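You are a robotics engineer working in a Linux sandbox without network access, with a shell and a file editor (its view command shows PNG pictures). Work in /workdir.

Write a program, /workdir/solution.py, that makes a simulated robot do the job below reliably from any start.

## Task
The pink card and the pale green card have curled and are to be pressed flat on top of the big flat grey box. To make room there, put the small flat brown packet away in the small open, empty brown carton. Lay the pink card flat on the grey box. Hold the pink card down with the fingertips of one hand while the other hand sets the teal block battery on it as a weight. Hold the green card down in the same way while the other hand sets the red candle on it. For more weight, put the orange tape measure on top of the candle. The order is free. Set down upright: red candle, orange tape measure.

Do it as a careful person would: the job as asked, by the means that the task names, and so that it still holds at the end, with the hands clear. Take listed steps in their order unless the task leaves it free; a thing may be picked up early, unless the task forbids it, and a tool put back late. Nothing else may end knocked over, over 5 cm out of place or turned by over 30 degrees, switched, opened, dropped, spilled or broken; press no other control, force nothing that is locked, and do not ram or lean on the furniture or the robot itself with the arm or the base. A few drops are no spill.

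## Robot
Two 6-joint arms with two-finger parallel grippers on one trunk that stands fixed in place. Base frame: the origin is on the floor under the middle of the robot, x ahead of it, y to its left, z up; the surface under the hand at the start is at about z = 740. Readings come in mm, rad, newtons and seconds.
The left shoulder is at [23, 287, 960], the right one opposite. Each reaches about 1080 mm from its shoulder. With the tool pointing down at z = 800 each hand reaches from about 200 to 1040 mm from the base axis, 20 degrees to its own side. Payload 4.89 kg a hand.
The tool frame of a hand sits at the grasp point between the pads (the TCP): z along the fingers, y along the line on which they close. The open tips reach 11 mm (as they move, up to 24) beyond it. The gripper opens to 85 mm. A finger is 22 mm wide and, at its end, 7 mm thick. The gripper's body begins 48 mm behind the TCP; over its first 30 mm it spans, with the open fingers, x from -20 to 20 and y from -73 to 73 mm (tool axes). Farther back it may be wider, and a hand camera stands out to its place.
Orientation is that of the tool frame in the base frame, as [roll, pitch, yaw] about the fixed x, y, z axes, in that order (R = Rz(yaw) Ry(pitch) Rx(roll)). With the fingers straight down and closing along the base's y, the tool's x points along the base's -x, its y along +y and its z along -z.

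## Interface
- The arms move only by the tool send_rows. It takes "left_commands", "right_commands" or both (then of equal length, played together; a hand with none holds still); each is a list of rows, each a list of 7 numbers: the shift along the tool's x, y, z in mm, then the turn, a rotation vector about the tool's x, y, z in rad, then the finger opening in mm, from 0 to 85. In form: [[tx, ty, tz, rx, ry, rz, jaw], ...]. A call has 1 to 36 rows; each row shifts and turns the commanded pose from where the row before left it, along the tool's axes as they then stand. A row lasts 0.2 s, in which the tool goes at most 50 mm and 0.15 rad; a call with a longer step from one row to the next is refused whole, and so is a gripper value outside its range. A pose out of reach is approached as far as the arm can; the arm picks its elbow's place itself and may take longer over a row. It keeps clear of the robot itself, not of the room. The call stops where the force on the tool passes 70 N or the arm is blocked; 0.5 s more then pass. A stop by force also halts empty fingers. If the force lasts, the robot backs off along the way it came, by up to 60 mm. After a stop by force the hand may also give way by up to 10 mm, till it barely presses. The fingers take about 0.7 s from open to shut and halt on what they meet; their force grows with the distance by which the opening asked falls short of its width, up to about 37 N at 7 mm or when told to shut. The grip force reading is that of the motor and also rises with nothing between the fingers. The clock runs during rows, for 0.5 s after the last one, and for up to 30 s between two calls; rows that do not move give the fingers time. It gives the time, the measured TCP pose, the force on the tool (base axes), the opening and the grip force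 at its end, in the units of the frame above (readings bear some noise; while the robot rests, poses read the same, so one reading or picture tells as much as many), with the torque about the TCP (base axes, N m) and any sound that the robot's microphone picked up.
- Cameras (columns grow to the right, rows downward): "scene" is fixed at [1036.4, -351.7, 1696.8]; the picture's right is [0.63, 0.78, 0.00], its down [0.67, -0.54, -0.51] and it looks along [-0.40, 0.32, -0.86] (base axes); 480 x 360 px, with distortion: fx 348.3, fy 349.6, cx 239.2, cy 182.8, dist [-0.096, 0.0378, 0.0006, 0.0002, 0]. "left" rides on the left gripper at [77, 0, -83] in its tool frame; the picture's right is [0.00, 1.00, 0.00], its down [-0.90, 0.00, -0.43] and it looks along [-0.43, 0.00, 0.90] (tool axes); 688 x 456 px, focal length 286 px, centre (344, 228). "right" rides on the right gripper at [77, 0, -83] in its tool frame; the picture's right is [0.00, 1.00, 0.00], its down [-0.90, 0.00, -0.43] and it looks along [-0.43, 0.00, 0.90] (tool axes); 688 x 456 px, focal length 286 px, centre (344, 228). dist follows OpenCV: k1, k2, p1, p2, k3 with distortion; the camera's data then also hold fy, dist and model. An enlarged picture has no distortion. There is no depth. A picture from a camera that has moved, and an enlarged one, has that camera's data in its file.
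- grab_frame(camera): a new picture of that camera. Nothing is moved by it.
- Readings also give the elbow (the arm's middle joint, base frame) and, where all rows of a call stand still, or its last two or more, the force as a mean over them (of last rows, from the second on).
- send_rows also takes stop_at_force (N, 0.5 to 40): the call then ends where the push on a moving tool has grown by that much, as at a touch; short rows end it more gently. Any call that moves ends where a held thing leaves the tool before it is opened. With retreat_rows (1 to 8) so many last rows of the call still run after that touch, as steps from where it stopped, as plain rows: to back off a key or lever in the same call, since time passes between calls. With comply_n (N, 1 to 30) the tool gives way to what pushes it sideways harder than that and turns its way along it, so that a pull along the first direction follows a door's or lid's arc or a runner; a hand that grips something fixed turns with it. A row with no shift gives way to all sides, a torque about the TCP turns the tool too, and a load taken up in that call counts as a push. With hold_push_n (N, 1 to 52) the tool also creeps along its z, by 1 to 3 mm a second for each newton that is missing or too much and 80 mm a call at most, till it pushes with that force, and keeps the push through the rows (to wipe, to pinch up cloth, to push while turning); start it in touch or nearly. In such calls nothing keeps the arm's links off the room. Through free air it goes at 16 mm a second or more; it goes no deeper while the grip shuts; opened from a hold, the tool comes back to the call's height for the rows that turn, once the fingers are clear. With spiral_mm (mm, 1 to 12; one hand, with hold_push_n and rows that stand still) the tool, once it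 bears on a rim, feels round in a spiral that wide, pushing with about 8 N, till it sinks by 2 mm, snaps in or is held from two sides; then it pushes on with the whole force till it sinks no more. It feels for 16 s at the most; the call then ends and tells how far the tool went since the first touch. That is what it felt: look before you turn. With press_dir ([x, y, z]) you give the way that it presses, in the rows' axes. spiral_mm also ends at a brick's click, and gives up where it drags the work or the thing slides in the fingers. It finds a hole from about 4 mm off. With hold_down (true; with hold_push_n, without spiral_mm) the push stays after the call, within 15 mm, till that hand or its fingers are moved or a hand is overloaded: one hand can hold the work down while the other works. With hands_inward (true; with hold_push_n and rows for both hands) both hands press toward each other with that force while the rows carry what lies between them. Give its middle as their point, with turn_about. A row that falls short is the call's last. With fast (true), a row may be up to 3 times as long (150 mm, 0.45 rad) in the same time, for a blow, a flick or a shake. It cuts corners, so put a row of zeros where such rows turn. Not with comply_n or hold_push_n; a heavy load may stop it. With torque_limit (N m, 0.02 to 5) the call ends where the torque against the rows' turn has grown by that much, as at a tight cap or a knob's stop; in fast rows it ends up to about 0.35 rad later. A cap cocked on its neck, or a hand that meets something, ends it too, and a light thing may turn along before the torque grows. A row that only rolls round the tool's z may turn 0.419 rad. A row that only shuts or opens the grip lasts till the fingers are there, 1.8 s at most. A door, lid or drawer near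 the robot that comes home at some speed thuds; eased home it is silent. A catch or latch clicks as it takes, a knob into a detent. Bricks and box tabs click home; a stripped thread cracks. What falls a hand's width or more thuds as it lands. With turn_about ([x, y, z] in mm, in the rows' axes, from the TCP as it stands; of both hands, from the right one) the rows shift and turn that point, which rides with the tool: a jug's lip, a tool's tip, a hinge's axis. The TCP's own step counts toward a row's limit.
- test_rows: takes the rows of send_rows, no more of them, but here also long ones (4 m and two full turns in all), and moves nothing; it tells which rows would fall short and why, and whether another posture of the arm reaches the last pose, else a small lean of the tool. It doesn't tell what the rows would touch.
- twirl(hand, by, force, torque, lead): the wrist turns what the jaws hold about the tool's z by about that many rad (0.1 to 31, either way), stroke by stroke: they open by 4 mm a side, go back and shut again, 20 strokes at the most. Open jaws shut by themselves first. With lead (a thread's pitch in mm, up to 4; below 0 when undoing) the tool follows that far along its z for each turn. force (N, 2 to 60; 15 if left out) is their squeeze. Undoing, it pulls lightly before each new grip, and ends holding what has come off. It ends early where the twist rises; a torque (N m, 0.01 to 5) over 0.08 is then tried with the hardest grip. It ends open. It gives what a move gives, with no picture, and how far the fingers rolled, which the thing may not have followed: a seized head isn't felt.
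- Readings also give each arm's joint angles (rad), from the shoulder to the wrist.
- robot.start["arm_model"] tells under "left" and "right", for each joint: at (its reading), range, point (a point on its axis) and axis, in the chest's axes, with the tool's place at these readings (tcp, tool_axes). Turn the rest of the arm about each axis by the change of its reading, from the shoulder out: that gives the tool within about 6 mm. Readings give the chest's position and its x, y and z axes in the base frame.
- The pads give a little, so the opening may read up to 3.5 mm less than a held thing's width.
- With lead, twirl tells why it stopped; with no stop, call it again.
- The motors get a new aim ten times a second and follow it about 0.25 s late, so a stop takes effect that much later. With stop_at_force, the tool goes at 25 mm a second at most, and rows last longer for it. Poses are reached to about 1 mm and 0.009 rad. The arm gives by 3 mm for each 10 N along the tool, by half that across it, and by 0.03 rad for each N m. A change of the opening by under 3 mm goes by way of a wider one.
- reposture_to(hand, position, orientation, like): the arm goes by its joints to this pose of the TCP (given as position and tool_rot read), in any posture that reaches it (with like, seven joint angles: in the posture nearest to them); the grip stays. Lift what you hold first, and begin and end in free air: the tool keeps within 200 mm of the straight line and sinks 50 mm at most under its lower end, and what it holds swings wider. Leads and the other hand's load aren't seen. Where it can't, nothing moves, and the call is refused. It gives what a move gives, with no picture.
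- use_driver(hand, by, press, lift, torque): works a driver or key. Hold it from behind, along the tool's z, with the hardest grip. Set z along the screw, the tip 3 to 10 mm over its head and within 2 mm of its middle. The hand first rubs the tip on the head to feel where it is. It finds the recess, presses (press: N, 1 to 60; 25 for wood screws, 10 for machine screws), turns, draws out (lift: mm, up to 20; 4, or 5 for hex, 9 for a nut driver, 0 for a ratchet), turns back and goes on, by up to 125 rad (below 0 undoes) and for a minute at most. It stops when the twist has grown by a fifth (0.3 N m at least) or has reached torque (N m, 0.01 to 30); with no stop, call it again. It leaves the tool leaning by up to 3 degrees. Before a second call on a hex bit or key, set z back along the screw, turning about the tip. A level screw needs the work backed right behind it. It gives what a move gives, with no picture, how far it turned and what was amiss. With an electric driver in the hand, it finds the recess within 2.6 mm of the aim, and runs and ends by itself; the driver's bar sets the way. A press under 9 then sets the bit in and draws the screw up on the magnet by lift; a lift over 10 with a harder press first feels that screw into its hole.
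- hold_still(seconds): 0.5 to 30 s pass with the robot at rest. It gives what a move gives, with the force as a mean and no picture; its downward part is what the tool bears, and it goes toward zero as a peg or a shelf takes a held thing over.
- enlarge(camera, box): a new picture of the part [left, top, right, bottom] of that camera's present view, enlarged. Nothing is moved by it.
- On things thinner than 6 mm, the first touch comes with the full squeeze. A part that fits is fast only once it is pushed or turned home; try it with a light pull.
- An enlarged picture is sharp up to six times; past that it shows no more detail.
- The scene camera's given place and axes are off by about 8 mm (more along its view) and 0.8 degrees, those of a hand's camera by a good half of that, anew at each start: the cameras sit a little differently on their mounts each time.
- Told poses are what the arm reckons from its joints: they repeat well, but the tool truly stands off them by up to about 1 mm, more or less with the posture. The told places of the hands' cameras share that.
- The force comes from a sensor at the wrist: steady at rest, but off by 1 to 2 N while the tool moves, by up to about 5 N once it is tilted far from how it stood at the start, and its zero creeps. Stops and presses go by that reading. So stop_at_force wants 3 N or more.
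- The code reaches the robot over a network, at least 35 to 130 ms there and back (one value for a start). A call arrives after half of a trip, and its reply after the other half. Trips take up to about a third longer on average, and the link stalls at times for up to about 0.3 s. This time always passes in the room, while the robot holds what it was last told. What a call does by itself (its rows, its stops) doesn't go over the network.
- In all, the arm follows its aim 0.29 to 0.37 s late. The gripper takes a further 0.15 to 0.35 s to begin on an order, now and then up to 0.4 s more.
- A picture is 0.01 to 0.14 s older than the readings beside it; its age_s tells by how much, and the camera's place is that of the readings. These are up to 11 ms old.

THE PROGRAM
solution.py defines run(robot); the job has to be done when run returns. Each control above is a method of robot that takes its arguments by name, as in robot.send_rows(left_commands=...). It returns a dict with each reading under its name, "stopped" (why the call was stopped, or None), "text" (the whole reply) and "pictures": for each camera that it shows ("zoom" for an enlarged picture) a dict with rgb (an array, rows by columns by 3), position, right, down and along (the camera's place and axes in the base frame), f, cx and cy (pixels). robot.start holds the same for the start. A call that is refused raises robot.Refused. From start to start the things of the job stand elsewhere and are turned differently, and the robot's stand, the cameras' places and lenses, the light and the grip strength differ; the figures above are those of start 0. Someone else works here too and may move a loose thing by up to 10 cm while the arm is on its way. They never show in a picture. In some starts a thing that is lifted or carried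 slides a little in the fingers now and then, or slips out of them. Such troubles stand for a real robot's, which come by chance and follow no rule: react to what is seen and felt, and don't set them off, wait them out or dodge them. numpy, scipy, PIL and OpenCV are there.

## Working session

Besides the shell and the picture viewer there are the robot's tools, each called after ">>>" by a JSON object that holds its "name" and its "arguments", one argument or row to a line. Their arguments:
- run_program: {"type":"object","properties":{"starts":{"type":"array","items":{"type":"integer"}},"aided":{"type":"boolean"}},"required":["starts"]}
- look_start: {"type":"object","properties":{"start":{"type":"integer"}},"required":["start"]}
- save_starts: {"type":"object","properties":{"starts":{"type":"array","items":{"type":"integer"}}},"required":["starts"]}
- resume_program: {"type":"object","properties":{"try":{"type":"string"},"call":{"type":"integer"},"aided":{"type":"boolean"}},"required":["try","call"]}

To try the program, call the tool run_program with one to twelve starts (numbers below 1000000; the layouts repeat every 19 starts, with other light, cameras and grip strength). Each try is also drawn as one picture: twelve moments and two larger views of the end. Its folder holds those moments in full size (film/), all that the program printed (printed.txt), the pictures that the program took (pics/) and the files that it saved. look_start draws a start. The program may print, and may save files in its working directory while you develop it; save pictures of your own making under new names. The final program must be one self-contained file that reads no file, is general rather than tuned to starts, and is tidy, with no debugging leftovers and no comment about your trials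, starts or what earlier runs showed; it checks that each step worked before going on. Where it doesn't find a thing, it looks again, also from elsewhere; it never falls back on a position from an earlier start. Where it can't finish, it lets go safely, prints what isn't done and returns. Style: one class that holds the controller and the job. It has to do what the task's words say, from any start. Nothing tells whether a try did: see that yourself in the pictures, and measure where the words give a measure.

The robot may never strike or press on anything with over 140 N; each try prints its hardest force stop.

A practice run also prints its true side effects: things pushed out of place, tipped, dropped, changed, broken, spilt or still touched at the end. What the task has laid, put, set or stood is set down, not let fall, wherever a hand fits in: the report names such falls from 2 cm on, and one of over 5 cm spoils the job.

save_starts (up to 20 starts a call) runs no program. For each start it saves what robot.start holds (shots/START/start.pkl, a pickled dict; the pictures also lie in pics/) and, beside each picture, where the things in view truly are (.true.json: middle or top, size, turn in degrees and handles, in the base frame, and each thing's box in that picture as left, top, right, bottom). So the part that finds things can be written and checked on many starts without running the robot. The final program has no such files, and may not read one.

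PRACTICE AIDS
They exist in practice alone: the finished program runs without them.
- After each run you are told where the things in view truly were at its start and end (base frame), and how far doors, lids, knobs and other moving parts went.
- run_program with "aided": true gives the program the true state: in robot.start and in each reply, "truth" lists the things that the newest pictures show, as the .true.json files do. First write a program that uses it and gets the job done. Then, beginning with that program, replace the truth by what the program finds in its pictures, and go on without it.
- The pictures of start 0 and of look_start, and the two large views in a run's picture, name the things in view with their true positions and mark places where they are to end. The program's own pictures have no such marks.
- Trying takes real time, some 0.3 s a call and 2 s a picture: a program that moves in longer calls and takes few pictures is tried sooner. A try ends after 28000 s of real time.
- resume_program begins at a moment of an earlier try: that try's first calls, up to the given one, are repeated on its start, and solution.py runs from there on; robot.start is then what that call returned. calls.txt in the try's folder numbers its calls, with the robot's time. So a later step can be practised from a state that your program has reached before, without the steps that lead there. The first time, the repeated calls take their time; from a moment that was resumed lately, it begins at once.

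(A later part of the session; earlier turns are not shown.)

```bash
cd /workdir; sed -n 420,860p dev/core.py
```

```text
                         np.abs(np.diff(dense, axis=0)).max(1) / (0.004 * step)], 0)
        along = np.r_[0, np.cumsum(effort + 1e-9)]
        marks = np.linspace(0, along[-1], int(along[-1]) + 2)
        return np.stack([np.interp(marks, along, column) for column in dense.T], -1)

    def price(self, hand, start, end, joining=True):
        """The cost of a straight stretch in joint space.

        It may be tight only while it leads out of a tight start or, when joining, into a tight end.
        A wrist that passes straight gets more room, and a load is kept low and over the table.
        """
        q, loaded = self.sample(hand, [start, end], 20.0), bool(self.held[hand])
        gap = max(self.gap(hand), 0 if loaded else self.jaw[hand])
        spare = 7 + 35 * np.exp(-(q[:, 4:5] / 0.25) ** 2)
        risks = self.risk(hand, q, gap, others=self.body(OTHER[hand]), spare=spare, loaded=loaded)
        allowed = np.maximum(np.minimum.accumulate(risks), joining * np.minimum.accumulate(risks[::-1])[::-1])
        if (risks > np.maximum(1.15 * allowed, 1)).any():
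            return np.inf
        x, _, z = (self.load_balls(hand, q)[..., :3].mean(1) if loaded else self.links(hand, q)[-1][:, :3, 3]).T
        exposure = loaded * (np.maximum(z - BOX_TOP, 0) / 20 + np.maximum(self.front - x, 0) / 4) + np.maximum(z - 1350, 0) / 30
        return (1 + 10 * np.minimum(risks, 2) ** 2 + 10 * self.wariness(hand, q) + exposure).sum()

    def detours(self, hand, q):
        """Postures with the tool drawn back, lifted, drawn in or swung up from this one."""
        pose, (low, high) = self.links(hand, q)[-1], self.limits[hand].T
        inward = SHOULDER[:2] * (1, SIDE[hand]) - pose[:2, 3]
        back, up = combinations([0, 0.25], [35, 70, 105, 160, 240, 340])
        poses = np.vstack([shift(*np.outer(inward, back), up) @ pose, pose @ shift(z=[-60])])
        postures = [*self.solve(hand, poses, np.sign(q[4])), *(q - (0, k, 0, k, 0, 0) for k in (0.3, 0.7))]
        return [p for p in postures if np.all((low < p) & (p < high)) and np.abs(p - q).max() < 1.5]

    def shorten(self, hand, way):
        """The cheapest way through some of the corners and midpoints of a way, with its cost."""
        stops = way[:1] + [q for a, b in zip(way, way[1:]) for q in ((a + b) / 2, b)]
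        best = [(0.0, stops[:1])]
        for q in stops[1:]:
            best.append(min([(cost + self.price(hand, part[-1], q), part + [q]) for cost, part in best], key=COST))
        return best[-1] if best[-1][0] < np.inf else (np.inf, way)

    def route(self, hand, goal, search=True):
        """Corner postures of a clear way to a goal posture, or None.

        Ways grow from both ends by plain detours and, if none of them join and a search is wanted, at random.
        """
        def grow(tree, cost, way, q):
            cost += self.price(hand, way[-1], q, joining=False)
            if cost < np.inf:
                tree.append((cost, way + [q]))
            return cost < np.inf

        def join(outs, backs, tries):
            pairs = [(first + last + 25 * np.abs(out[-1] - back[-1])[:3].sum(), first + last, out, back)
                     for (first, out), (last, back) in product(outs, backs)]
            for _, cost, out, back in sorted(pairs, key=COST)[:tries]:
                cost += self.price(hand, out[-1], back[-1])
                if cost < np.inf:
                    yield cost, out + back[::-1]

        trees = [(0.0, [self.joints(hand)])], [(0.0, [goal])]
        for tree in trees:
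            for q in self.detours(hand, tree[0][1][0]):
                grow(tree, *tree[0], q)
        found, chance = list(islice(join(*trees, 200), 12)), np.random.default_rng(0)
        low, high = self.limits[hand].T
        for k in range(600 if search and not found else 0):
            tree, other = trees[k % 2], trees[1 - k % 2]
            cost, way = min([tree[i] for i in chance.integers(len(tree), size=2)], key=COST)
            offset = chance.normal((0, -0.1, 0, 0, 0, 0), (0.4, 0.3, 0.4, 0.6, 0.5, 0.8)) + (other[0][1][0] - way[-1]) / 3
            if grow(tree, cost, way, np.clip(way[-1] + chance.uniform(0.1, 1) * offset, low + 0.05, high - 0.05)):
                ends = (other, tree[-1:]) if k % 2 else (tree[-1:], other)
                found += [self.shorten(hand, way) for _, way in islice(join(*ends, 3), 1)]
            if len(found) == 4:
                break
        return min(found, key=COST)[1] if found else None

    def travel(self, hand, goal, then=(), alone=False):
        """Takes an arm to a posture by a clear way.

        Unless it is to go alone, the other arm first makes room for it and for the postures in then.
        """
        other, needed, way = OTHER[hand], np.vstack([goal, *then]), None
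        direct = self.sample(hand, [self.joints(hand), goal], 60.0) if self.held[hand] else needed
        if alone or self.apart(hand, np.vstack([direct, needed])) > 35:
            way = self.route(hand, goal, search=alone)
        for mover in () if alone else (other, hand, other):
            if way is None:
                self.make_way(mover, needed if mover == other else None)
                way = self.route(hand, goal) if self.apart(hand, needed) > 20 else None
        if way is None:
            self.snags[hand].append(goal)
            raise RuntimeError(f"there is no clear way for the {hand} arm")
        self.follow(hand, way)

    def apart(self, hand, postures):
        """The least gap between an arm in these postures and the other as it stands."""
        return ball_distance(bulky(self.balls(hand, postures, 85.0)), self.body(OTHER[hand])).min()

    def make_way(self, hand, needed=None):
        """Draws an arm back to its own side, well clear of the postures that the other needs.

        A load goes no farther than it has to.
        """
        other, loaded = OTHER[hand], bool(self.held[hand])
        if loaded:
            x, y, z, yaw = combinations([-90, 0, 90], [0, 80, 160, 260], [0, 70, 140, 240], [-0.8, 0, 0.8])
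            poses = turn(2, yaw) @ self.tool(hand)
            poses[:, :3, 3] = self.tool(hand)[:3, 3] + np.c_[x, SIDE[hand] * y, z]
            penalty = norm([x, y, 1.5 * z], axis=0) / 250 + np.maximum(self.front - poses[:, 0, 3], 0) / 20
        else:
            x, y, z, yaw = combinations([280, 380, 480], np.arange(250, 800, 110), [1020, 1140, 1260], np.arange(-2, 3) * 0.8)
            poses, penalty = shift(x, SIDE[hand] * y, z) @ pointing(yaw, 0), np.abs(y - 450) / 1000
        postures = [self.joints(other)] if needed is None else self.sample(other, [self.joints(other), *needed], 120.0)
        swept = bulky(self.balls(other, np.array(postures)))[:, SHOULDER_END:FINGERS + 4].reshape(-1, 4)
        options = self.rate(hand, poses[None], self.gap(hand), penalty, spare=8.0 if loaded else 25.0, loaded=loaded)
        spots = [(cost + np.exp((60 - ball_distance(bulky(self.balls(hand, q[0]))[SHOULDER_END:], swept).min()) / 25), q[0])
                 for cost, _, q in options[:150]]
        spots = [q for _, q in sorted(spots, key=COST)]
        for q, search in [(q, False) for q in spots[:5]] + [(q, True) for q in spots[:2]]:
            way = self.route(hand, q, search)
            if way is not None:
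                self.follow(hand, way)
                return

    def follow(self, hand, way):
        """Runs a way in rows, slowly with a load."""
        q = self.sample(hand, way, 20.0 if self.held[hand] else 40.0)[1:]
        stopped = self.send({hand: self.links(hand, q)[-1]})
        if stopped or np.abs(self.joints(hand) - q[-1]).max() > 0.15:
            self.snag(hand, stopped or "it took another posture")

    # ---------------------------------------------------------------- pictures

    def snap(self, hand):
        """A picture of a hand's camera, with its pose and the pixels that the robot leaves free."""
        return self.as_view(hand, self.robot.grab_frame(camera=hand)["pictures"][hand])

    def as_view(self, hand, picture):
        told = np.eye(4)
        told[:3] = np.stack([picture[key] for key in ("right", "down", "along", "position")], 1)
        lens = np.array([[picture["f"], 0, picture["cx"] - 0.5], [0, picture["f"], picture["cy"] - 0.5], [0, 0, 1]])
        view = dict(hand=hand, rgb=picture["rgb"], told=told, pose=told @ self.mount[hand], lens=lens, blobs={})
        hidden = np.zeros(view["rgb"].shape[:2], np.uint8)
        for balls, own in ((self.balls(hand)[FINGERS:], True), (self.balls(OTHER[hand]), False)):
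            pixels, depths = self.project(view, balls[:, :3])
            for pixel, depth, radius in zip(pixels, depths, balls[:, 3]):
                if depth > radius:
                    cv2.circle(hidden, pixel.astype(int).tolist(), int(lens[0, 0] * (1.1 * radius + 3) / depth), 1, -1)
            if own:
                hidden = np.maximum.accumulate(hidden, axis=0)
                hidden[-32:] = 1
        view["free"] = 1 - hidden
        view["inner"] = cv2.erode(view["free"], np.ones((7, 7)), borderType=cv2.BORDER_CONSTANT, borderValue=0)
        return view

    @staticmethod
    def project(view, points):
        """Pixels and depths of points."""
        seen = (points - view["pose"][:3, 3]) @ view["pose"][:3, :3] @ view["lens"].T
        return seen[..., :2] / np.maximum(seen[..., 2:], 1), seen[..., 2]

    @staticmethod
    def ground(view, pixel, height):
        """Where the ray of a pixel meets a height."""
        ray = view["pose"][:3, :3] @ inv(view["lens"]) @ np.r_[pixel, 1]
        return view["pose"][:3, 3] + ray * (height - view["pose"][2, 3]) / min(ray[2], -1e-3)

    def balance(self, hand, views):
        """Takes what is nearly grey in a camera's pictures as its white."""
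        pixels = np.vstack([view["rgb"][::6, ::6].reshape(-1, 3) for view in views]).astype(float)
        top = pixels.max(1)
        grey = pixels[(np.ptp(pixels, axis=1) < 0.28 * top) & (top > 70) & (top < 245)]
        self.white[hand] = np.median(grey / grey.mean(1, keepdims=True), 0) * np.median(grey)

    def shades(self, view, rgb):
        """Hue, saturation and brightness of pixels of a view."""
        hsv = cv2.cvtColor((rgb / self.white[view["hand"]]).astype(np.float32), cv2.COLOR_RGB2HSV)
        hsv[..., 0] = (hsv[..., 0] + 130) % 360 - 130
        return hsv

    def coloured(self, view, colour):
        """The free pixels within ranges of hue, saturation and brightness."""
        if "hsv" not in view:
            view["hsv"] = self.shades(view, cv2.GaussianBlur(view["rgb"].astype(np.float32), (0, 0), 1.0))
        low, high = np.array(colour, float).T
        return cv2.inRange(view["hsv"], low, high) & view["free"]

    @staticmethod
    def probe(image, pixels):
        """An image's values at a grid of pixels."""
        return cv2.remap(image, pixels.astype(np.float32), None, cv2.INTER_LINEAR)

    def blobs(self, view, name):
        """Outlines of the patches that have a thing's colour."""
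        if name not in view["blobs"]:
            mask = cv2.morphologyEx(self.coloured(view, THINGS[name]["colour"]), cv2.MORPH_OPEN, np.ones((3, 3)))
            mask = cv2.morphologyEx(mask, cv2.MORPH_CLOSE, np.ones((5, 5)))
            outlines = cv2.findContours(mask, cv2.RETR_EXTERNAL, cv2.CHAIN_APPROX_NONE)[0]
            view["blobs"][name] = [outline[:, 0] for outline in outlines if cv2.contourArea(outline) > 30]
        return view["blobs"][name]

    # ---------------------------------------------------------------- finding things

    def rim(self, view, points, solids):
        """Points spread round the outline of a convex shape, as far as a view shows it, and the outward normals."""
        pixels, depth = self.project(view, points)
        if depth.min() < 25:
            return points[:0], pixels[:0]
        ring = cv2.convexHull(pixels.astype(np.float32), returnPoints=False)[:, 0]
        ring = np.r_[ring, ring[0]]
        sides = np.diff(pixels[ring], axis=0)
        ends = np.r_[0, np.cumsum(norm(sides, axis=1))]
        marks = (np.arange(RIM_POINTS) + 0.5) / RIM_POINTS * ends[-1]
        rim = np.stack([np.interp(marks, ends, column) for column in points[ring].T], -1)
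        normals = sides[np.searchsorted(ends, marks) - 1, ::-1] * (1, -1)
        shown = self.probe(view["inner"], self.project(view, rim)[0][None])[0] > 0
        shown &= ~screened(view["pose"][:3, 3], rim, solids)
        return rim[shown], normals[shown] / norm(normals[shown], axis=1)[:, None]

    def trace(self, view, name, pose, reach, solids):
        """Searches across a thing's outline for where its hue really ends.

        Returns a row for each point: its place, the outward direction, how far out the edge is, how plain it is
        (0 to 1), and how far off it may well be.
        """
        points, normals = self.rim(view, place(pose, corners(name)), solids)
        if not len(points):
            return np.zeros((0, 9))
        pixels, depth = self.project(view, points)
        scale = depth / view["lens"][0, 0]
        steps = np.linspace(-1, 1, 41) * np.maximum(1.25 * reach / scale, 12)[:, None]
        grid = pixels[:, None] + steps[..., None] * normals[:, None]
        grid = grid[:, :, None] + np.arange(-1, 2)[:, None] * (normals[:, None, None, ::-1] * (1.5, -1.5))
        colours = self.probe(view["rgb"], grid.reshape(len(points), -1, 2)).reshape(grid.shape[:3] + (3,)).mean(2)
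        hue, saturation, light = np.moveaxis(self.shades(view, colours), -1, 0)
        (low, high), (faint, _), _ = THINGS[name]["colour"]
        tint = saturation * light / (light + 0.08) * np.clip(1 - np.maximum(low - hue, hue - high) / 8, 0, 1)
        contrast = (tint[:, 2:-6] - tint[:, 6:-2]) / (tint[:, 8:] + 0.03 + faint / 4)
        contrast = np.maximum(contrast, 0) * self.probe(view["inner"], grid[:, 4:-4, 1])
        offsets = steps[:, 4:-4] * scale[:, None]
        found = np.arange(len(points)), (np.sqrt(contrast) / (1 + (1.5 * offsets / reach) ** 2)).argmax(1)
        outward = np.c_[normals, -((pixels - view["lens"][:2, 2]) * normals).sum(1) / view["lens"][0, 0]]
        return np.c_[points, outward @ view["pose"][:3, :3].T, offsets[found],
                     np.clip(2.5 * contrast[found] - 0.5, 0, 1), 2.0 + 1.2 * scale]

    def fit(self, name, views, pose, spread, axes=np.eye(3), slack=25.0):
        """Fits a thing's outline to the views, shifting and turning it by about spread along the axes.

        Returns the merit, up to 0.4 for each view in which all of the outline lies on an edge, and the pose.
        """
        solids = self.solids({other: where for other, where in {**self.at, **self.loads()}.items() if other != name})
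        frame, x = shift(*pose[:3, 3]), np.zeros(6)
        frame[:3, :3] = axes
        rest = inv(frame) @ pose
        for reach in np.geomspace(slack, 5, 7) if np.any(spread) else ():
            rows = np.vstack([self.trace(view, name, pose, reach, solids) for view in views])
            points, outward, (offsets, plain, doubt) = rows[:, :3], rows[:, 3:6], rows[:, 6:].T
            slopes = np.c_[outward @ axes, np.cross(points - pose[:3, 3], outward) @ axes] * spread
            wanted = offsets + slopes @ x
            for width in (reach, reach / 2, reach / 3, reach / 3):
                weighted = slopes.T * plain / doubt ** 2 / (1 + ((wanted - slopes @ x) / width) ** 2) ** 2
                x = np.linalg.solve(weighted @ slopes + np.eye(6), weighted @ wanted)
            pose = frame @ screw(x * spread) @ rest
        merit = 0.0
        for view in views:
            offsets, plain, doubt = self.trace(view, name, pose, 6.0, solids)[:, 6:].T
            merit += max((plain / (1 + (offsets / doubt) ** 4) - 0.6).sum() / RIM_POINTS, -0.1)
        return merit, pose

    def on_box(self, point, margin=0.0):
        return bool((np.abs(place(inv(self.box), [point])[0, :2]) < BOX[:2] / 2 - margin).all())

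    @staticmethod
    def rests(name):
        """The ways a thing may rest: its axes, the height of its middle, and whether it is on the box."""
        sides = {"candle": (1,), "battery": (1, 0), "tape measure": (1, 0)}.get(name, ())
        size = np.array(THINGS[name]["size"])
        ways = [(axes, level + np.abs(axes[2, :3]) @ size / 2, level > TABLE)
                for axes in (np.eye(4), *(turn(axis, np.pi / 2) for axis in sides)) for level in (TABLE, BOX_TOP)]
        if name == "tape measure":
            ways.append((np.eye(4), BOX_TOP + THINGS["candle"]["size"][2] + 1 + size[2] / 2, True))
        if name == "pink card":
            ways.append((turn(1, 1e-3), BOX_TOP + 20, False))
        return ways

    @staticmethod
    def freedom(name, pose):
        """How far a fit may shift and turn a thing: only a card that lies askew may leave its level."""
        if name == "pink card" and pose[2, 2] < 1 - 1e-9:
            return 30, 30, 25, 0.2, 0.2, 0.8
        return 30, 30, 0, 0, 0, 0 if name == "candle" and pose[2, 2] > 0.9 else 0.8

    def guesses(self, name, views, near):
        """Where the patches of a thing's colour suggest it may rest: the middle and the axes."""
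        size, found = np.array(THINGS[name]["size"], float), []
        anywhere = self.box is None or name == "green card"
        for axes, height, boxed in self.rests(name):
            spots = []
            for view in views:
                for blob in self.blobs(view, name):
                    spot = self.ground(view, (blob.min(0) + blob.max(0)) / 2, height)
                    scale = self.project(view, spot)[1] / view["lens"][0, 0]
                    area = cv2.contourArea(cv2.convexHull(blob)) * scale ** 2
                    within = norm(spot[:2] - self.centre) < 900 if near is None else norm(spot[:2] - near[:2, 3]) < 250
                    if within and 0.2 < area * size.min() / size.prod() < 2.6:
                        spots += [spot] if anywhere or self.on_box(spot) == boxed else []
            spots = np.reshape(spots, (-1, 3))
            for _ in range(3):
                if len(spots):
                    close = norm(spots[:, None] - spots, axis=-1) < 28
                    group = close[close.sum(1).argmax()]
                    found.append((group.sum(), np.median(spots[group], 0), axes))
                    spots = spots[~group]
        return [(spot, axes) for count, spot, axes in found if count > 0.3 * max(map(COST, found))]

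    def locate(self, name, views, near=None, least=0.3):
        """Finds a thing in the views, with more than the least merit, and notes its pose; returns that merit or 0."""
        best = (least, None)
        for spot, axes in self.guesses(name, views, near):
            chosen = [view for view in views if (np.abs(self.project(view, spot)[0] / view["lens"][:2, 2] - 1) < 1.1).all()]
            chosen = sorted(chosen, key=lambda view: norm(view["pose"][:3, 3] - spot))[:6]
            spread = self.freedom(name, axes)
            for yaw in np.arange(4 if spread[5] else 1) * np.pi / 4 if chosen else ():
                merit, pose = self.fit(name, chosen, shift(*spot) @ turn(2, yaw) @ axes, spread, slack=32.0)
                likely = 1.0 if axes[2, 2] == 1 else 0.95 if name in self.origin or "card" in name else 0.6
                best = max(best, (likely * merit, pose), key=COST)
        if best[1] is None:
            return 0.0
        self.at[name] = self.right_way_up(name, best[1], views, near)
        return best[0]

    def right_way_up(self, name, pose, views, before):
        """A lying thing's pose with z toward its top: the candle's wick, or else the end that fell forward."""
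        def wick(pose):
            middle = place(pose, [(0, 0, THINGS[name]["size"][2] / 2 + 6)])[0]
            for view in views:
                pixel, depth = self.project(view, middle)
                grid = pixel + np.mgrid[-9:10, -9:10].T * 0.7 * view["lens"][0, 0] / max(depth, 30)
                light = self.probe(view["rgb"], grid).max(2) + np.float32(20)
                yield (1 - light / cv2.morphologyEx(light, cv2.MORPH_CLOSE, np.ones((7, 7))))[4:-4, 4:-4].max()

        def evidence(pose):
            forward = 0 if before is None else pose[:3, 2] @ (pose[:3, 3] - place(before, [(0, 0, -200)])[0])
            return 0.08 * np.sign(forward) + (sum(wick(pose)) if name == "candle" else 0)

        return pose if pose[2, 2] > 0.5 else max(pose, pose @ turn(0, np.pi), key=evidence)

    def track(self, name, views, trust=0.08):
        """Corrects a thing's pose from new views, or finds it nearby; returns the merit, or 0 if it is not seen."""
        known = self.at[name]
        merit, pose = self.fit(name, views, known, self.freedom(name, known))
        if merit > 0.1:
            self.at[name] = self.right_way_up(name, pose, views, known)
        return self.locate(name, views, known, max(merit + trust, 0.17)) or merit * (merit > 0.1)

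    def overhead(self, view, image, xs, ys, height):
        """An image of a view laid on a level grid, and the weight that it deserves there."""
        pixels, depth = self.project(view, np.stack(np.broadcast_arrays(xs[:, None], ys, height), -1))
        u, v = np.moveaxis(pixels.astype(np.float32), -1, 0)
        weight = cv2.remap(view["inner"], u, v, cv2.INTER_NEAREST) * (depth > 50) / np.maximum(depth, 50) ** 2
        return cv2.remap(image, u, v, cv2.INTER_LINEAR), weight

    def rectangle(self, views, size, height, middle, reach, yaws):
        """The level rectangle near a point whose sides lie best on edges in the views: its pose and score."""
        cell, (long, across) = 2.0, np.round(np.asarray(size[:2]) / 4).astype(int)
        span = int((reach + norm(size[:2]) / 2) / cell) + 2
        steps = np.arange(-span, span + 1) * cell
        edges, total = 0.0, 1e-12
        for view in views:
            light = np.log(view["rgb"].astype(np.float32).mean(2) + 12)
            image, weight = self.overhead(view, light, middle[0] + steps, middle[1] + steps, height)
            gx, gy = np.gradient(cv2.GaussianBlur(image, (0, 0), 0.8))
            edges = edges + np.stack([gx * gx, gx * gy, gy * gy], -1) * (weight / (gx * gx + gy * gy + 9e-4))[..., None]
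            total = total + weight[..., None]
        edges, best = (edges / total).astype(np.float32), (-1.0, None)
        inside = np.hypot(steps[:, None], steps) <= reach
        for yaw in yaws:
            c, s = np.cos(yaw), np.sin(yaw)
            level = cv2.warpAffine(edges, cv2.getRotationMatrix2D((span, span), -np.degrees(yaw), 1), edges.shape[:2])
            ends = cv2.blur(level @ np.float32([c * c, 2 * c * s, s * s]), (2 * across + 1, 1))
            sides = cv2.blur(level @ np.float32([s * s, -2 * c * s, c * c]), (1, 2 * long + 1))
            score = sum(np.sqrt(np.roll(ends, k * long, 0).clip(0)) + np.sqrt(np.roll(sides, k * across, 1).clip(0))
                        for k in (-1, 1)) * inside / 4
            i, j = np.unravel_index(score.argmax(), score.shape)
            if score[i, j] > best[0]:
                best = (score[i, j], shift(*middle[:2], height) @ turn(2, yaw) @ shift(steps[i], steps[j]))
        return best[1], best[0]

    def find_carton(self, views):
        """The carton's rim: round a dark brown patch that stays put at the rim's height from every side."""
        xs, ys = np.arange(250, 1100, 10.0), np.arange(-1000, 1000, 10.0)
        laid = [self.overhead(view, self.coloured(view, CARTON_INSIDE), xs, ys, CARTON_RIM) for view in views]
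        brown = sum(mask * weight for mask, weight in laid) / (sum(weight for _, weight in laid) + 1e-5)
        peak, rims = cv2.blur(brown, (7, 7)) - cv2.blur(brown, (31, 31)), []
        for _ in range(3):
            i, j = np.unravel_index(peak.argmax(), peak.shape)
            rims.append(self.rectangle(views, CARTON - WALL, CARTON_RIM, (xs[i], ys[j]), 90, deg(np.arange(0, 180, 3))))
            peak[np.hypot(xs[:, None] - xs[i], ys - ys[j]) < 150] = -1
        return max(rims, key=lambda rim: rim[1])

    # ---------------------------------------------------------------- mapping the table

    def calibrate(self, views):
        """Finds how each camera really sits on its hand, from features that several views share."""
        sift, features, pairs = cv2.SIFT_create(900, contrastThreshold=0.015), [], []
        for view in views:
            points, marks = sift.detectAndCompute(cv2.cvtColor(view["rgb"], cv2.COLOR_RGB2GRAY), view["inner"])
            rays = np.array([(p.pt[0] - 0.25, p.pt[1] - 0.25, 1) for p in points]) @ inv(view["lens"]).T
            features.append((rays / norm(rays, axis=1)[:, None], marks))
        told = np.array([view["told"] for view in views])
        for i, j in product(range(len(views)), repeat=2):
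            if i < j and 50 < norm(told[i, :3, 3] - told[j, :3, 3]) < 480:
                pairs += [(i, j, *features[i][0][a.queryIdx], *features[j][0][a.trainIdx])
                          for a, b in cv2.BFMatcher().knnMatch(features[i][1], features[j][1], k=2)
                          if a.distance < 0.7 * b.distance]
        pairs, spread = np.array(pairs), np.array([4, 4, 4, 0.007, 0.007, 0.007])

        def mounts(x):
            return {hand: screw(six * spread) for hand, six in zip(SIDE, x.reshape(2, 6))}

        def misfit(x, pairs):
            mount = mounts(x)
            first, second = (told @ np.array([mount[view["hand"]] for view in views]))[pairs[:, :2].T.astype(int)]
            a, b = (first[:, :3, :3] @ pairs[:, 2:5, None])[..., 0], (second[:, :3, :3] @ pairs[:, 5:, None])[..., 0]
            across_a, across_b = (np.cross(first[:, :3, 3] - second[:, :3, 3], ray) for ray in (a, b))
            return views[0]["lens"][0, 0] * (across_a * b).sum(1) / np.sqrt((across_a ** 2 + across_b ** 2).sum(1))

        x = np.zeros(12)
        for limit in (5.0, 1.5):
            good = pairs[np.abs(misfit(x, pairs)) < limit]
            x = least_squares(lambda x: np.r_[misfit(x, good), 1.5 * x], x, loss="soft_l1", f_scale=0.5).x
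        self.mount = mounts(x)
        for view in views:
            view["pose"] = view["told"] @ self.mount[view["hand"]]

    @staticmethod
    def depth_points(view, neighbours):
        """Points in space for the pixels of a view that its neighbours match at one depth only."""
        def small(image):
            return cv2.resize(image, None, fx=0.5, fy=0.5, interpolation=cv2.INTER_AREA)

        def mean(image):
```

```bash
cd /workdir; sed -n 860,1220p dev/core.py
```

```text
        def mean(image):
            return cv2.blur(image, (5, 5))

        lens = np.array([[0.5, 0, -0.25], [0, 0.5, -0.25], [0, 0, 1]]) @ view["lens"]
        (image, usable), *rest = [(np.sqrt(small(v["rgb"].astype(np.float32).mean(2)) + 4), small(v["inner"]))
                                  for v in [view] + neighbours]
        average = mean(image)
        variance = mean(image * image) - average ** 2 + 0.01
        nearness = np.linspace(1 / 1500, 1 / 150, 110)
        match, count = np.zeros((2, len(nearness)) + image.shape, np.float32)
        for neighbour, (other, valid) in zip(neighbours, rest):
            between = inv(neighbour["pose"]) @ view["pose"]
            for k, near in enumerate(nearness):
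                plane = lens @ (between[:3, :3] + np.outer(between[:3, 3], (0, 0, near))) @ inv(lens)
                warped, seen = (cv2.warpPerspective(source, plane, image.shape[::-1], flags=kind | cv2.WARP_INVERSE_MAP)
                                for source, kind in ((other, cv2.INTER_LINEAR), (valid, cv2.INTER_NEAREST)))
                level = mean(warped)
                alike = 2 * (mean(warped * image) - level * average) / (mean(warped * warped) - level ** 2 + variance)
                match[k] += seen * np.maximum(alike, 0)
                count[k] += seen
        match /= np.maximum(count, 2)
        v, u = np.nonzero((match[1:-1].max(0) > 0.6) & (usable > 0))
        curves = match[:, v, u]
        k = curves[1:-1].argmax(0) + 1
        before, best, after = (curves[k + d, np.arange(len(k))] for d in (-1, 0, 1))
        sure = best - (curves * (np.abs(np.arange(len(nearness))[:, None] - k) > 3)).max(0) > 0.06
        between = np.clip((after - before) / np.maximum(2 * (2 * best - before - after), 1e-6), -0.5, 0.5)
        near = nearness[k] + between * (nearness[1] - nearness[0])
        return place(view["pose"], np.c_[u, v, np.ones(len(u))] @ inv(lens).T / near[:, None])[sure]

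    def point_cloud(self, views):
        """Points above the table on which at least three views agree."""
        clouds = []
        for view in views:
            same = [v for v in views if v is not view and v["hand"] == view["hand"]]
            same.sort(key=lambda v: norm(v["pose"][:3, 3] - view["pose"][:3, 3]))
            points = self.depth_points(view, same[:4])
            cells = (points - MAP_ORIGIN) / MAP_CELL
            clouds.append(points[((cells > (1, 1, 5)) & (cells < np.subtract(MAP_SHAPE, (1, 1, 8)))).all(1)])
        points = np.vstack(clouds)
        points = points[sum(cKDTree(cloud).query(points, distance_upper_bound=8)[0] < 8 for cloud in clouds) >= 3]
        return points[cKDTree(points).query(points, k=[12], distance_upper_bound=15)[0][:, 0] < 15]

    def carton_walls(self, points):
        """The carton's walls in its own frame, and each open flap as a plate from the rim to the edge seen over it."""
        local, walls = place(inv(self.carton), points), []
        for quarter in range(4):
            long, across = CARTON[:2] if quarter % 2 == 0 else CARTON[1::-1]
            rim = turn(2, quarter * np.pi / 2) @ shift(0, (across - WALL) / 2)
            walls.append((rim @ shift(z=-CARTON[2] / 2), (long, WALL, CARTON[2])))
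            x, y, z = place(inv(rim), local).T
            over = (np.abs(x) < long / 2 - 25) & (np.abs(y - 15) < 30) & (z > 40) & (z < 130)
            if over.sum() > long:
                out, up = np.median(y[over]), np.median(z[over]) + 5
                walls.append((rim @ shift(0, out / 2, up / 2) @ turn(0, -np.arctan2(out, up)), (long, 8, np.hypot(out, up))))
        return walls

    def build_map(self, points):
        """Keeps the box and the carton as shapes, and all that is no thing of the job as a distance field."""
        self.walls = self.carton_walls(points)
        known = [(self.box @ shift(z=-BOX[2] / 2 - 10), BOX, 24), (self.box, (*BOX[:2] - 30, 50), 18),
                 (self.carton @ shift(z=-CARTON[2] / 2), CARTON, 24)]
        known += [(self.carton @ pose, size, 20) for pose, size in self.walls]
        known += [(pose, THINGS[name]["size"], 24) for name, pose in self.at.items() if name != "pink card"]
        if "pink card" in self.at:
            known.append((self.at["pink card"] @ shift(self.raised_end() * 75), (30, 120, 160), 16))
        for pose, size, margin in known:
            points = points[box_distance(points, pose, size) > margin]
        cells = np.round((points - MAP_ORIGIN) / MAP_CELL).astype(int)
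        count = np.zeros(MAP_SHAPE)
        np.add.at(count, tuple(cells.T), 1)
        low = np.arange(MAP_SHAPE[2]) * MAP_CELL < 135
        count[low & (27 * ndimage.uniform_filter(count, 3) < 55)] = 0
        cluster = ndimage.label(count, np.ones((3, 3, 3)))[0]
        weight = np.bincount(cluster.ravel(), count.ravel())
        cells = np.argwhere(weight[cluster] >= np.where(low, 200, 45))
        heights = np.full(MAP_SHAPE[:2], -1)
        np.maximum.at(heights, (cells[:, 0], cells[:, 1]), cells[:, 2])
        tall = ndimage.grey_dilation(np.where(heights * MAP_CELL > 280, heights, -1), 3)
        for bridge in ((19, 1), (1, 19)):
            heights = np.maximum(heights, ndimage.grey_erosion(ndimage.grey_closing(tall, bridge), 3))
        squared = np.where(heights * MAP_CELL > 220, ndimage.grey_dilation(heights, 9), -1)
        heights = np.maximum(heights, ndimage.grey_dilation(squared, 3))
        self.clutter = MAP_CELL * ndimage.distance_transform_edt(np.arange(MAP_SHAPE[2]) > heights[..., None])

    def move_both(self, goals):
        """Takes both arms at once to postures high over the table."""
        count = max(len(self.sample(hand, [self.joints(hand), q], 42.0)) for hand, q in goals.items()) + 1
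        stopped = self.send({hand: self.links(hand, np.linspace(self.joints(hand), q, count)[1:])[-1]
                             for hand, q in goals.items()})
        if stopped:
            raise RuntimeError(f"the arms were stopped while looking round ({stopped})")

    def look_round(self):
        """Takes overlapping pictures of the whole work area from above."""
        views, aside = [], 60 * np.sin(self.rounds * np.array([2.0, 4.5]))
        self.rounds += 1
        for x, y, z, tilt, yaw in SURVEY:
            goals = {}
            for hand, side in SIDE.items():
                home = np.array([300, side * SHOULDER[1], z])
                spot = np.r_[(x, side * y) + aside + (self.centre - (435, 0)) * (0.6, 0.7), z]
                spots = home + np.linspace(1, 0, 30)[:, None] * (spot - home)
                q = self.solve(hand, shift(*spots.T) @ pointing(side * deg(yaw), deg(tilt)))
                goals[hand] = q[np.argmax(q[:, 2] > 0.45)]
            if self.clutter is not None and not views:
                for hand, q in goals.items():
                    self.travel(hand, q)
            self.move_both(goals)
            views += self.glance()
        return views

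    def get_bearings(self):
        """Raises the hands and takes the middle of the work area from a first look."""
        self.move_both({hand: self.solve(hand, shift(z=1250 - self.tool(hand)[2, 3]) @ self.tool(hand))
                        for hand in SIDE})
        views = self.glance()
        for view in views:
            self.balance(view["hand"], [view])
        self.centre = np.array([450.0, np.mean([self.tool(hand)[1, 3] for hand in SIDE])])
        if self.locate("pink card", views):
            self.centre = self.at["pink card"][:2, 3] + (0, 100)

    def survey(self):
        """Calibrates the cameras, finds everything and maps the clutter."""
        if self.clutter is None:
            self.get_bearings()
        self.understand(self.look_round())

    def understand(self, views):
        for hand in SIDE:
            self.balance(hand, [view for view in views if view["hand"] == hand])
        self.calibrate(views)
        known, self.at, self.box = self.at, {}, None
        on_top = [name for name in ("green card", "packet") if self.locate(name, views)]
        near, reach = (self.at[on_top[0]][:2, 3], 170) if on_top else (self.centre + (250, 0), 350)
        self.box, box_score = self.rectangle(views, BOX, BOX_TOP, near, reach, deg(np.arange(0, 180, 1.5)))
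        self.at = {name: known[name] for name in self.done if name in known}
        for name in THINGS:
            if name not in self.done:
                self.locate(name, views)
        self.front = min([pose[0, 3] for pose in (self.box, *self.at.values())]) - 20
        self.carton, carton_score = self.find_carton(views)
        self.build_map(self.point_cloud(views))
        if min(box_score, carton_score) < 0.35:
            raise RuntimeError("the box or the carton cannot be made out")

    # ---------------------------------------------------------------- looking again

    def glance(self):
        return [self.snap(hand) for hand in SIDE]

    def watch(self, point, hand=None, busy=None, unlike=(), distance=230.0):
        """Aims a free hand's camera at a point, from another side than the views in unlike; returns the hand.

        With busy, the postures that the other arm is about to take, that arm is left alone.
        """
        yaw, tilt, far = combinations(deg(np.arange(0, 360, 30)), deg([-45, -25, 0, 25, 45]), [1.0, 1.5])
        poses = shift(*point) @ pointing(yaw, tilt) @ shift(-50, 0, -CAMERA[2] - far * distance)
        rays = place(poses, [CAMERA])[:, 0] - point
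        sight = np.full((len(rays), 5, 4), 15.0)
        sight[..., :3] = point + np.linspace(0.3, 0.9, 5)[:, None] * rays[:, None]
        rays /= norm(rays, axis=1)[:, None]
        penalty = far - rays[:, 2] + 2.0 * (np.min(self.room(sight), (0, 2)) < 0)
        for view in unlike:
            earlier = view["pose"][:3, 3] - point
            penalty += 2 * np.exp(-norm(rays - earlier / norm(earlier), axis=1) / 0.4)
        others = None
        if busy is not None:
            others = np.vstack([*bulky(self.balls(OTHER[hand], np.asarray(busy))), self.body(OTHER[hand])])
            penalty += 2.0 * (ball_distance(sight, others).min(1) < 0)
        options = [(*option, eye) for eye in ([hand] if hand else SIDE) if not self.held[eye]
                   for option in self.rate(eye, poses[None], 85.0, penalty, others=others, spare=20.0)[:3]]
        for _, _, q, eye in sorted(options, key=COST):
            if busy is None or self.route(eye, q[0], search=False) is not None:
                self.jaw[eye] = 85.0
                self.travel(eye, q[0], alone=busy is not None)
                return eye
        return None

    def find(self, name, enough=0.45):
        """Looks from several sides where a thing was last seen, then from farther off, then everywhere.

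        Returns the views that it was found in.
        """
        views, merit = [], 0.0
        for distance in (230.0, 210.0, 310.0, 400.0) if name in self.at else ():
            if merit < enough:
                hand = self.watch(self.at[name][:3, 3], unlike=views, distance=distance)
                views += [self.snap(hand)] if hand else self.glance()
                merit = self.track(name, views, trust=0.01)
        if not merit and not any(self.held.values()):
            self.at.pop(name, None)
            views = self.look_round()
            merit = self.locate(name, views)
        if not merit:
            raise RuntimeError(f"the {name} cannot be found")
        return views

    def confirm(self, *names):
        """Corrects the poses of things from where the cameras stand, or else looks for them."""
        views = self.glance()
        for name in names:
            if name not in self.at or not self.track(name, views):
                self.find(name, enough=0.25)

    def settle(self, look):
        """Looks, and looks again for as long as something is seen to move; returns how far things have moved."""
        def layout():
            return np.array([pose[:2, 3] for pose in (self.box, self.carton, *self.at.values())])

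        first = latest = layout()
        for _ in range(8):
            look()
            earlier, latest = latest, layout()
            if norm(latest - earlier, axis=1).max() < 5:
                break
            self.reading.update(self.robot.hold_still(seconds=0.6))
        return norm(latest - first, axis=1).max()

    def silhouette(self, view, solids):
        """The pixels that some boxes cover."""
        mask, cube = np.zeros_like(view["free"]), np.array(list(product((-0.5, 0.5), repeat=3)))
        for pose, size in solids:
            cv2.fillConvexPoly(mask, cv2.convexHull(self.project(view, place(pose, cube * size))[0].astype(np.int32)), 1)
        return mask > 0

    def track_carton(self, view):
        """Slides the carton's shape over the brown in a view till it covers it best, then fits the rim."""
        def cover(pose):
            parts = [(shift(z=-CARTON[2] / 2), CARTON), *self.walls]
            return brown[self.silhouette(view, [(pose @ part, size) for part, size in parts])].sum()

        brown = self.coloured(view, CARDBOARD) - 0.5 * view["free"]
        for name, pose in self.loads().items():
            brown[self.silhouette(view, [(pose, THINGS[name]["size"])])] = 0
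        pose = max(self.carton @ shift(*combinations(*[np.arange(-100, 101, 20)] * 2)), key=cover)
        for step in (12, 12, 12, 8, 8, 4, 4, 2, 2):
            x, y, yaw = combinations(*[(0, -step, step)] * 3)
            pose = max(pose @ shift(x, y) @ turn(2, yaw / 120), key=cover)
        yaws = np.arctan2(pose[1, 0], pose[0, 0]) + deg(np.arange(-6, 7))
        rim, score = self.rectangle([view], CARTON - WALL, CARTON_RIM, pose[:3, 3], 12, yaws)
        self.carton = rim if score > 0.55 else pose

    def track_box(self, hand, busy):
        """Looks at the box with a free hand. If the green card on it has moved, the box may have gone along."""
        middle, known, views = self.box[:3, 3], self.at["green card"][:3, 3], []
        for distance in (280.0, 330.0, 380.0):
            self.watch(middle, hand, busy=busy, unlike=views, distance=distance)
            views.append(self.snap(hand))
            if self.track("green card", views) and norm(self.at["green card"][:3, 3] - known) < 10:
                return views
        yaw, carried = np.arctan2(self.box[1, 0], self.box[0, 0]), middle + self.at["green card"][:3, 3] - known
        stayed = self.rectangle(views, BOX, BOX_TOP, middle, 6, yaw + deg(np.arange(-2, 3)))[1]
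        pose, went = self.rectangle(views, BOX, BOX_TOP, carried, 30, yaw + deg(np.arange(-18, 19, 1.5)))
        if went > stayed + 0.05:
            self.box = pose
        return views

    def check_grasp(self, hand, views):
        """Corrects where the held thing sits between the fingers, if it has plainly slid or swung."""
        (name, grasp), tool, best = self.held[hand], self.tool(hand), -0.1
        for spread, margin in (((1, 2, 1, 0, 0, 0), 0.1), ((10, 2, 25, 0, 0, 0), 0.07), ((10, 2, 25, 0, 0.3, 0), 0.12)):
            merit, pose = self.fit(name, views, tool @ inv(grasp), spread, tool[:3, :3], 15.0)
            if merit > best + margin:
                best, self.held[hand] = merit, (name, inv(pose) @ tool)
            best = max(best, 0)

    # ---------------------------------------------------------------- choosing grips and landings

    def raised_end(self):
        """Which way along the pink card its higher end lies."""
        return 1.0 if self.at["pink card"][2, 0] > 0 else -1.0

    def grips(self, name):
        """Ways to grip a thing: tool poses in its frame, the widths gripped, and costs."""
        level, size = stance(name, self.at[name])
        if name == "pink card":
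            raised = self.raised_end()
            corner, slant, roll = combinations([-1, 1], deg(np.arange(0, 81, 5)), [-1, 1])
            tips = shift(raised * (size[0] / 2 - 12), corner * (size[1] / 2 - 11), 0.5)
            axes = pointing(np.pi / 2 * (1 + raised) + raised * corner * slant, deg(91)) @ turn(2, roll * np.pi / 2)
            return tips @ axes @ shift(z=-fingertip(0)), np.zeros(len(roll)), 0.3 * np.abs(slant - 0.5)
        tilts = [-50, -40, -30, 30, 35, 40, 50] if name == "packet" else np.arange(-60, 61, 7.5)
        yaws = np.arange(0, 360, {"candle": 10, "packet": 180}.get(name, 90))
        yaw, tilt, higher = combinations(yaws, deg(tilts), [4, 14, 22] if THINGS[name]["size"][2] > 30 else [0])
        width, depth = np.where(np.abs(yaw % 180 - 90) > 30, size[1], size[0]), min(size[2] / 2, 12)
        cost = 0.5 * np.abs(tilt) + 0.5 * (width > size[:2].min()) + (higher / 22) ** 2 / 2
        if not level[2, 2]:
            cost[(yaw % 90 > 0) | (higher > 4)] = np.inf
            higher = 17 * (width == THINGS["candle"]["size"][2])
        height = np.maximum(3 + depth * np.cos(tilt) + FINGER_HALF_WIDTH * np.abs(np.sin(tilt)) - size[2] / 2, higher)
        along = -30 * np.sign(tilt) * np.cos(deg(yaw)) * (name == "packet")
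        poses = level @ shift(along, 0, height) @ pointing(deg(yaw), tilt) @ shift(z=depth - fingertip(width.clip(0, 85)))
        return poses, width, cost

    def opening(self, width):
        """How wide the fingers stand as they come to a thing or leave it."""
        return min(width + 25.0 / self.daring, 85.0) if width else 25.0

    def pick_ways(self, name):
        """For each grip, the tool's poses before the thing, on it, and with it lifted."""
        grip = self.at[name] @ self.grips(name)[0]
        return np.array([grip @ shift(z=-way_in(name)), grip, shift(z=55.0) @ grip])

    def choose_pick(self, name, plan_put):
        """The hand, grip and postures that serve best both for picking a thing up and for putting it down."""
        grasps, widths, penalty = self.grips(name)
        ways, options = self.pick_ways(name), []
        for hand, width in product(SIDE, np.unique(widths)):
            rated = self.rate(hand, ways, self.opening(width), np.where(widths == width, penalty, np.inf),
                              things=self.without(name), touch=not width)
            options += [(*option, hand) for option in rated]
        best, puts = (np.inf, None), {}
        for cost, option, q, hand in sorted(options, key=COST):
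            if cost + min(puts.values(), default=0) / 2 > best[0] - 0.3 and best[1]:
                break
            key = (hand, q[0, 4] > 0, widths[option], *inv(grasps[option])[:3, 2:].round(2).ravel())
            if key not in puts:
                puts[key] = plan_put(hand, grasps[option], widths[option], q[-1])[0]
            if cost + puts[key] < best[0]:
                best = (cost + puts[key], (hand, option, q))
        return best[1]

    @staticmethod
    def put_ways(targets, grasp, lift, way_out):
        """For each target pose of a thing, the tool's poses over it, on the way down, at it and drawn back."""
        down = targets @ grasp
        return np.array([shift(z=lift) @ down, shift(z=lift / 2) @ down, down, down @ shift(z=-way_out)])

    def carton_ways(self, grasp):
        """The packet is too long to lie across the carton and the hand too wide for the other way: it leans."""
        yaw, slope, lean, along = combinations(deg([-90, 90]), deg([48, 53, 58]), deg(np.arange(-24, 25, 8)), [-24, 0, 24])
        targets = shift(along) @ turn(1, lean) @ turn(2, yaw) @ shift(2) @ turn(1, slope) @ turn(2, np.pi * (grasp[0, 3] > 0))
        lowest = place(targets, corners("packet"))[..., 2].min(1)
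        targets = self.carton @ shift(z=WALL - CARTON[2] - lowest) @ targets
        return self.put_ways(targets, grasp, 125.0, 90.0), 2 * np.abs(slope - deg(53)) + np.abs(lean) + np.abs(along) / 200

    def card_ways(self, grasp):
        """For each free place on the box: over it, far edge down, the near edge let down, and drawn back."""
        x, y, yaw, pitch = combinations(np.arange(-90, 91, 30), np.arange(-60, 61, 30), deg(np.arange(0, 360, 15)), deg([25, 33]))
        local = shift(x, y, 0.5) @ turn(2, yaw)
        size = np.array(THINGS["pink card"]["size"])
        outline = place(local, np.c_[np.transpose(combinations(*[np.linspace(-0.5, 0.5, 5)] * 2)) * size[:2], np.zeros(25)])
        margin = (BOX[:2] / 2 - np.abs(outline[..., :2])).min((1, 2))
        for name, pose in self.without("pink card").items():
            margin = np.minimum(margin, box_distance(place(self.box, outline), pose, THINGS[name]["size"]).min(1))
        flat = self.box @ local @ grasp
        penalty = np.exp(-margin / 15) + 2 * (pitch - pitch.min()) + (self.box @ local)[:, 0, 3] / 600
        best = np.argsort(np.where(margin > 10, penalty, np.inf).reshape(35, -1), axis=0)[2:]
        np.put_along_axis(penalty.reshape(35, -1), best, np.inf, 0)
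        up, reach = np.sign(grasp[2, 1]), place(inv(grasp), corners("pink card"))[:, 2].max()
        tilted = flat @ shift(z=reach) @ turn(0, up * pitch) @ shift(z=-reach)
        lowest = place(tilted @ inv(grasp), corners("pink card"))[..., 2].min(1)
        tilted = shift(z=BOX_TOP + 1.5 - lowest) @ tilted
        tips = flat @ shift(z=fingertip(0))
        tips[:, 2, 3] = BOX_TOP + 8
        steep = turn(0, up * deg(50)) @ shift(0, up * 10, -fingertip(20))
        clear = tips @ shift(z=-32) @ steep
        ways = np.array([shift(z=45.0) @ tilted, tilted, tips @ steep, clear, shift(z=60.0) @ clear])
        return ways, np.where(margin > 10, penalty, np.inf)
```

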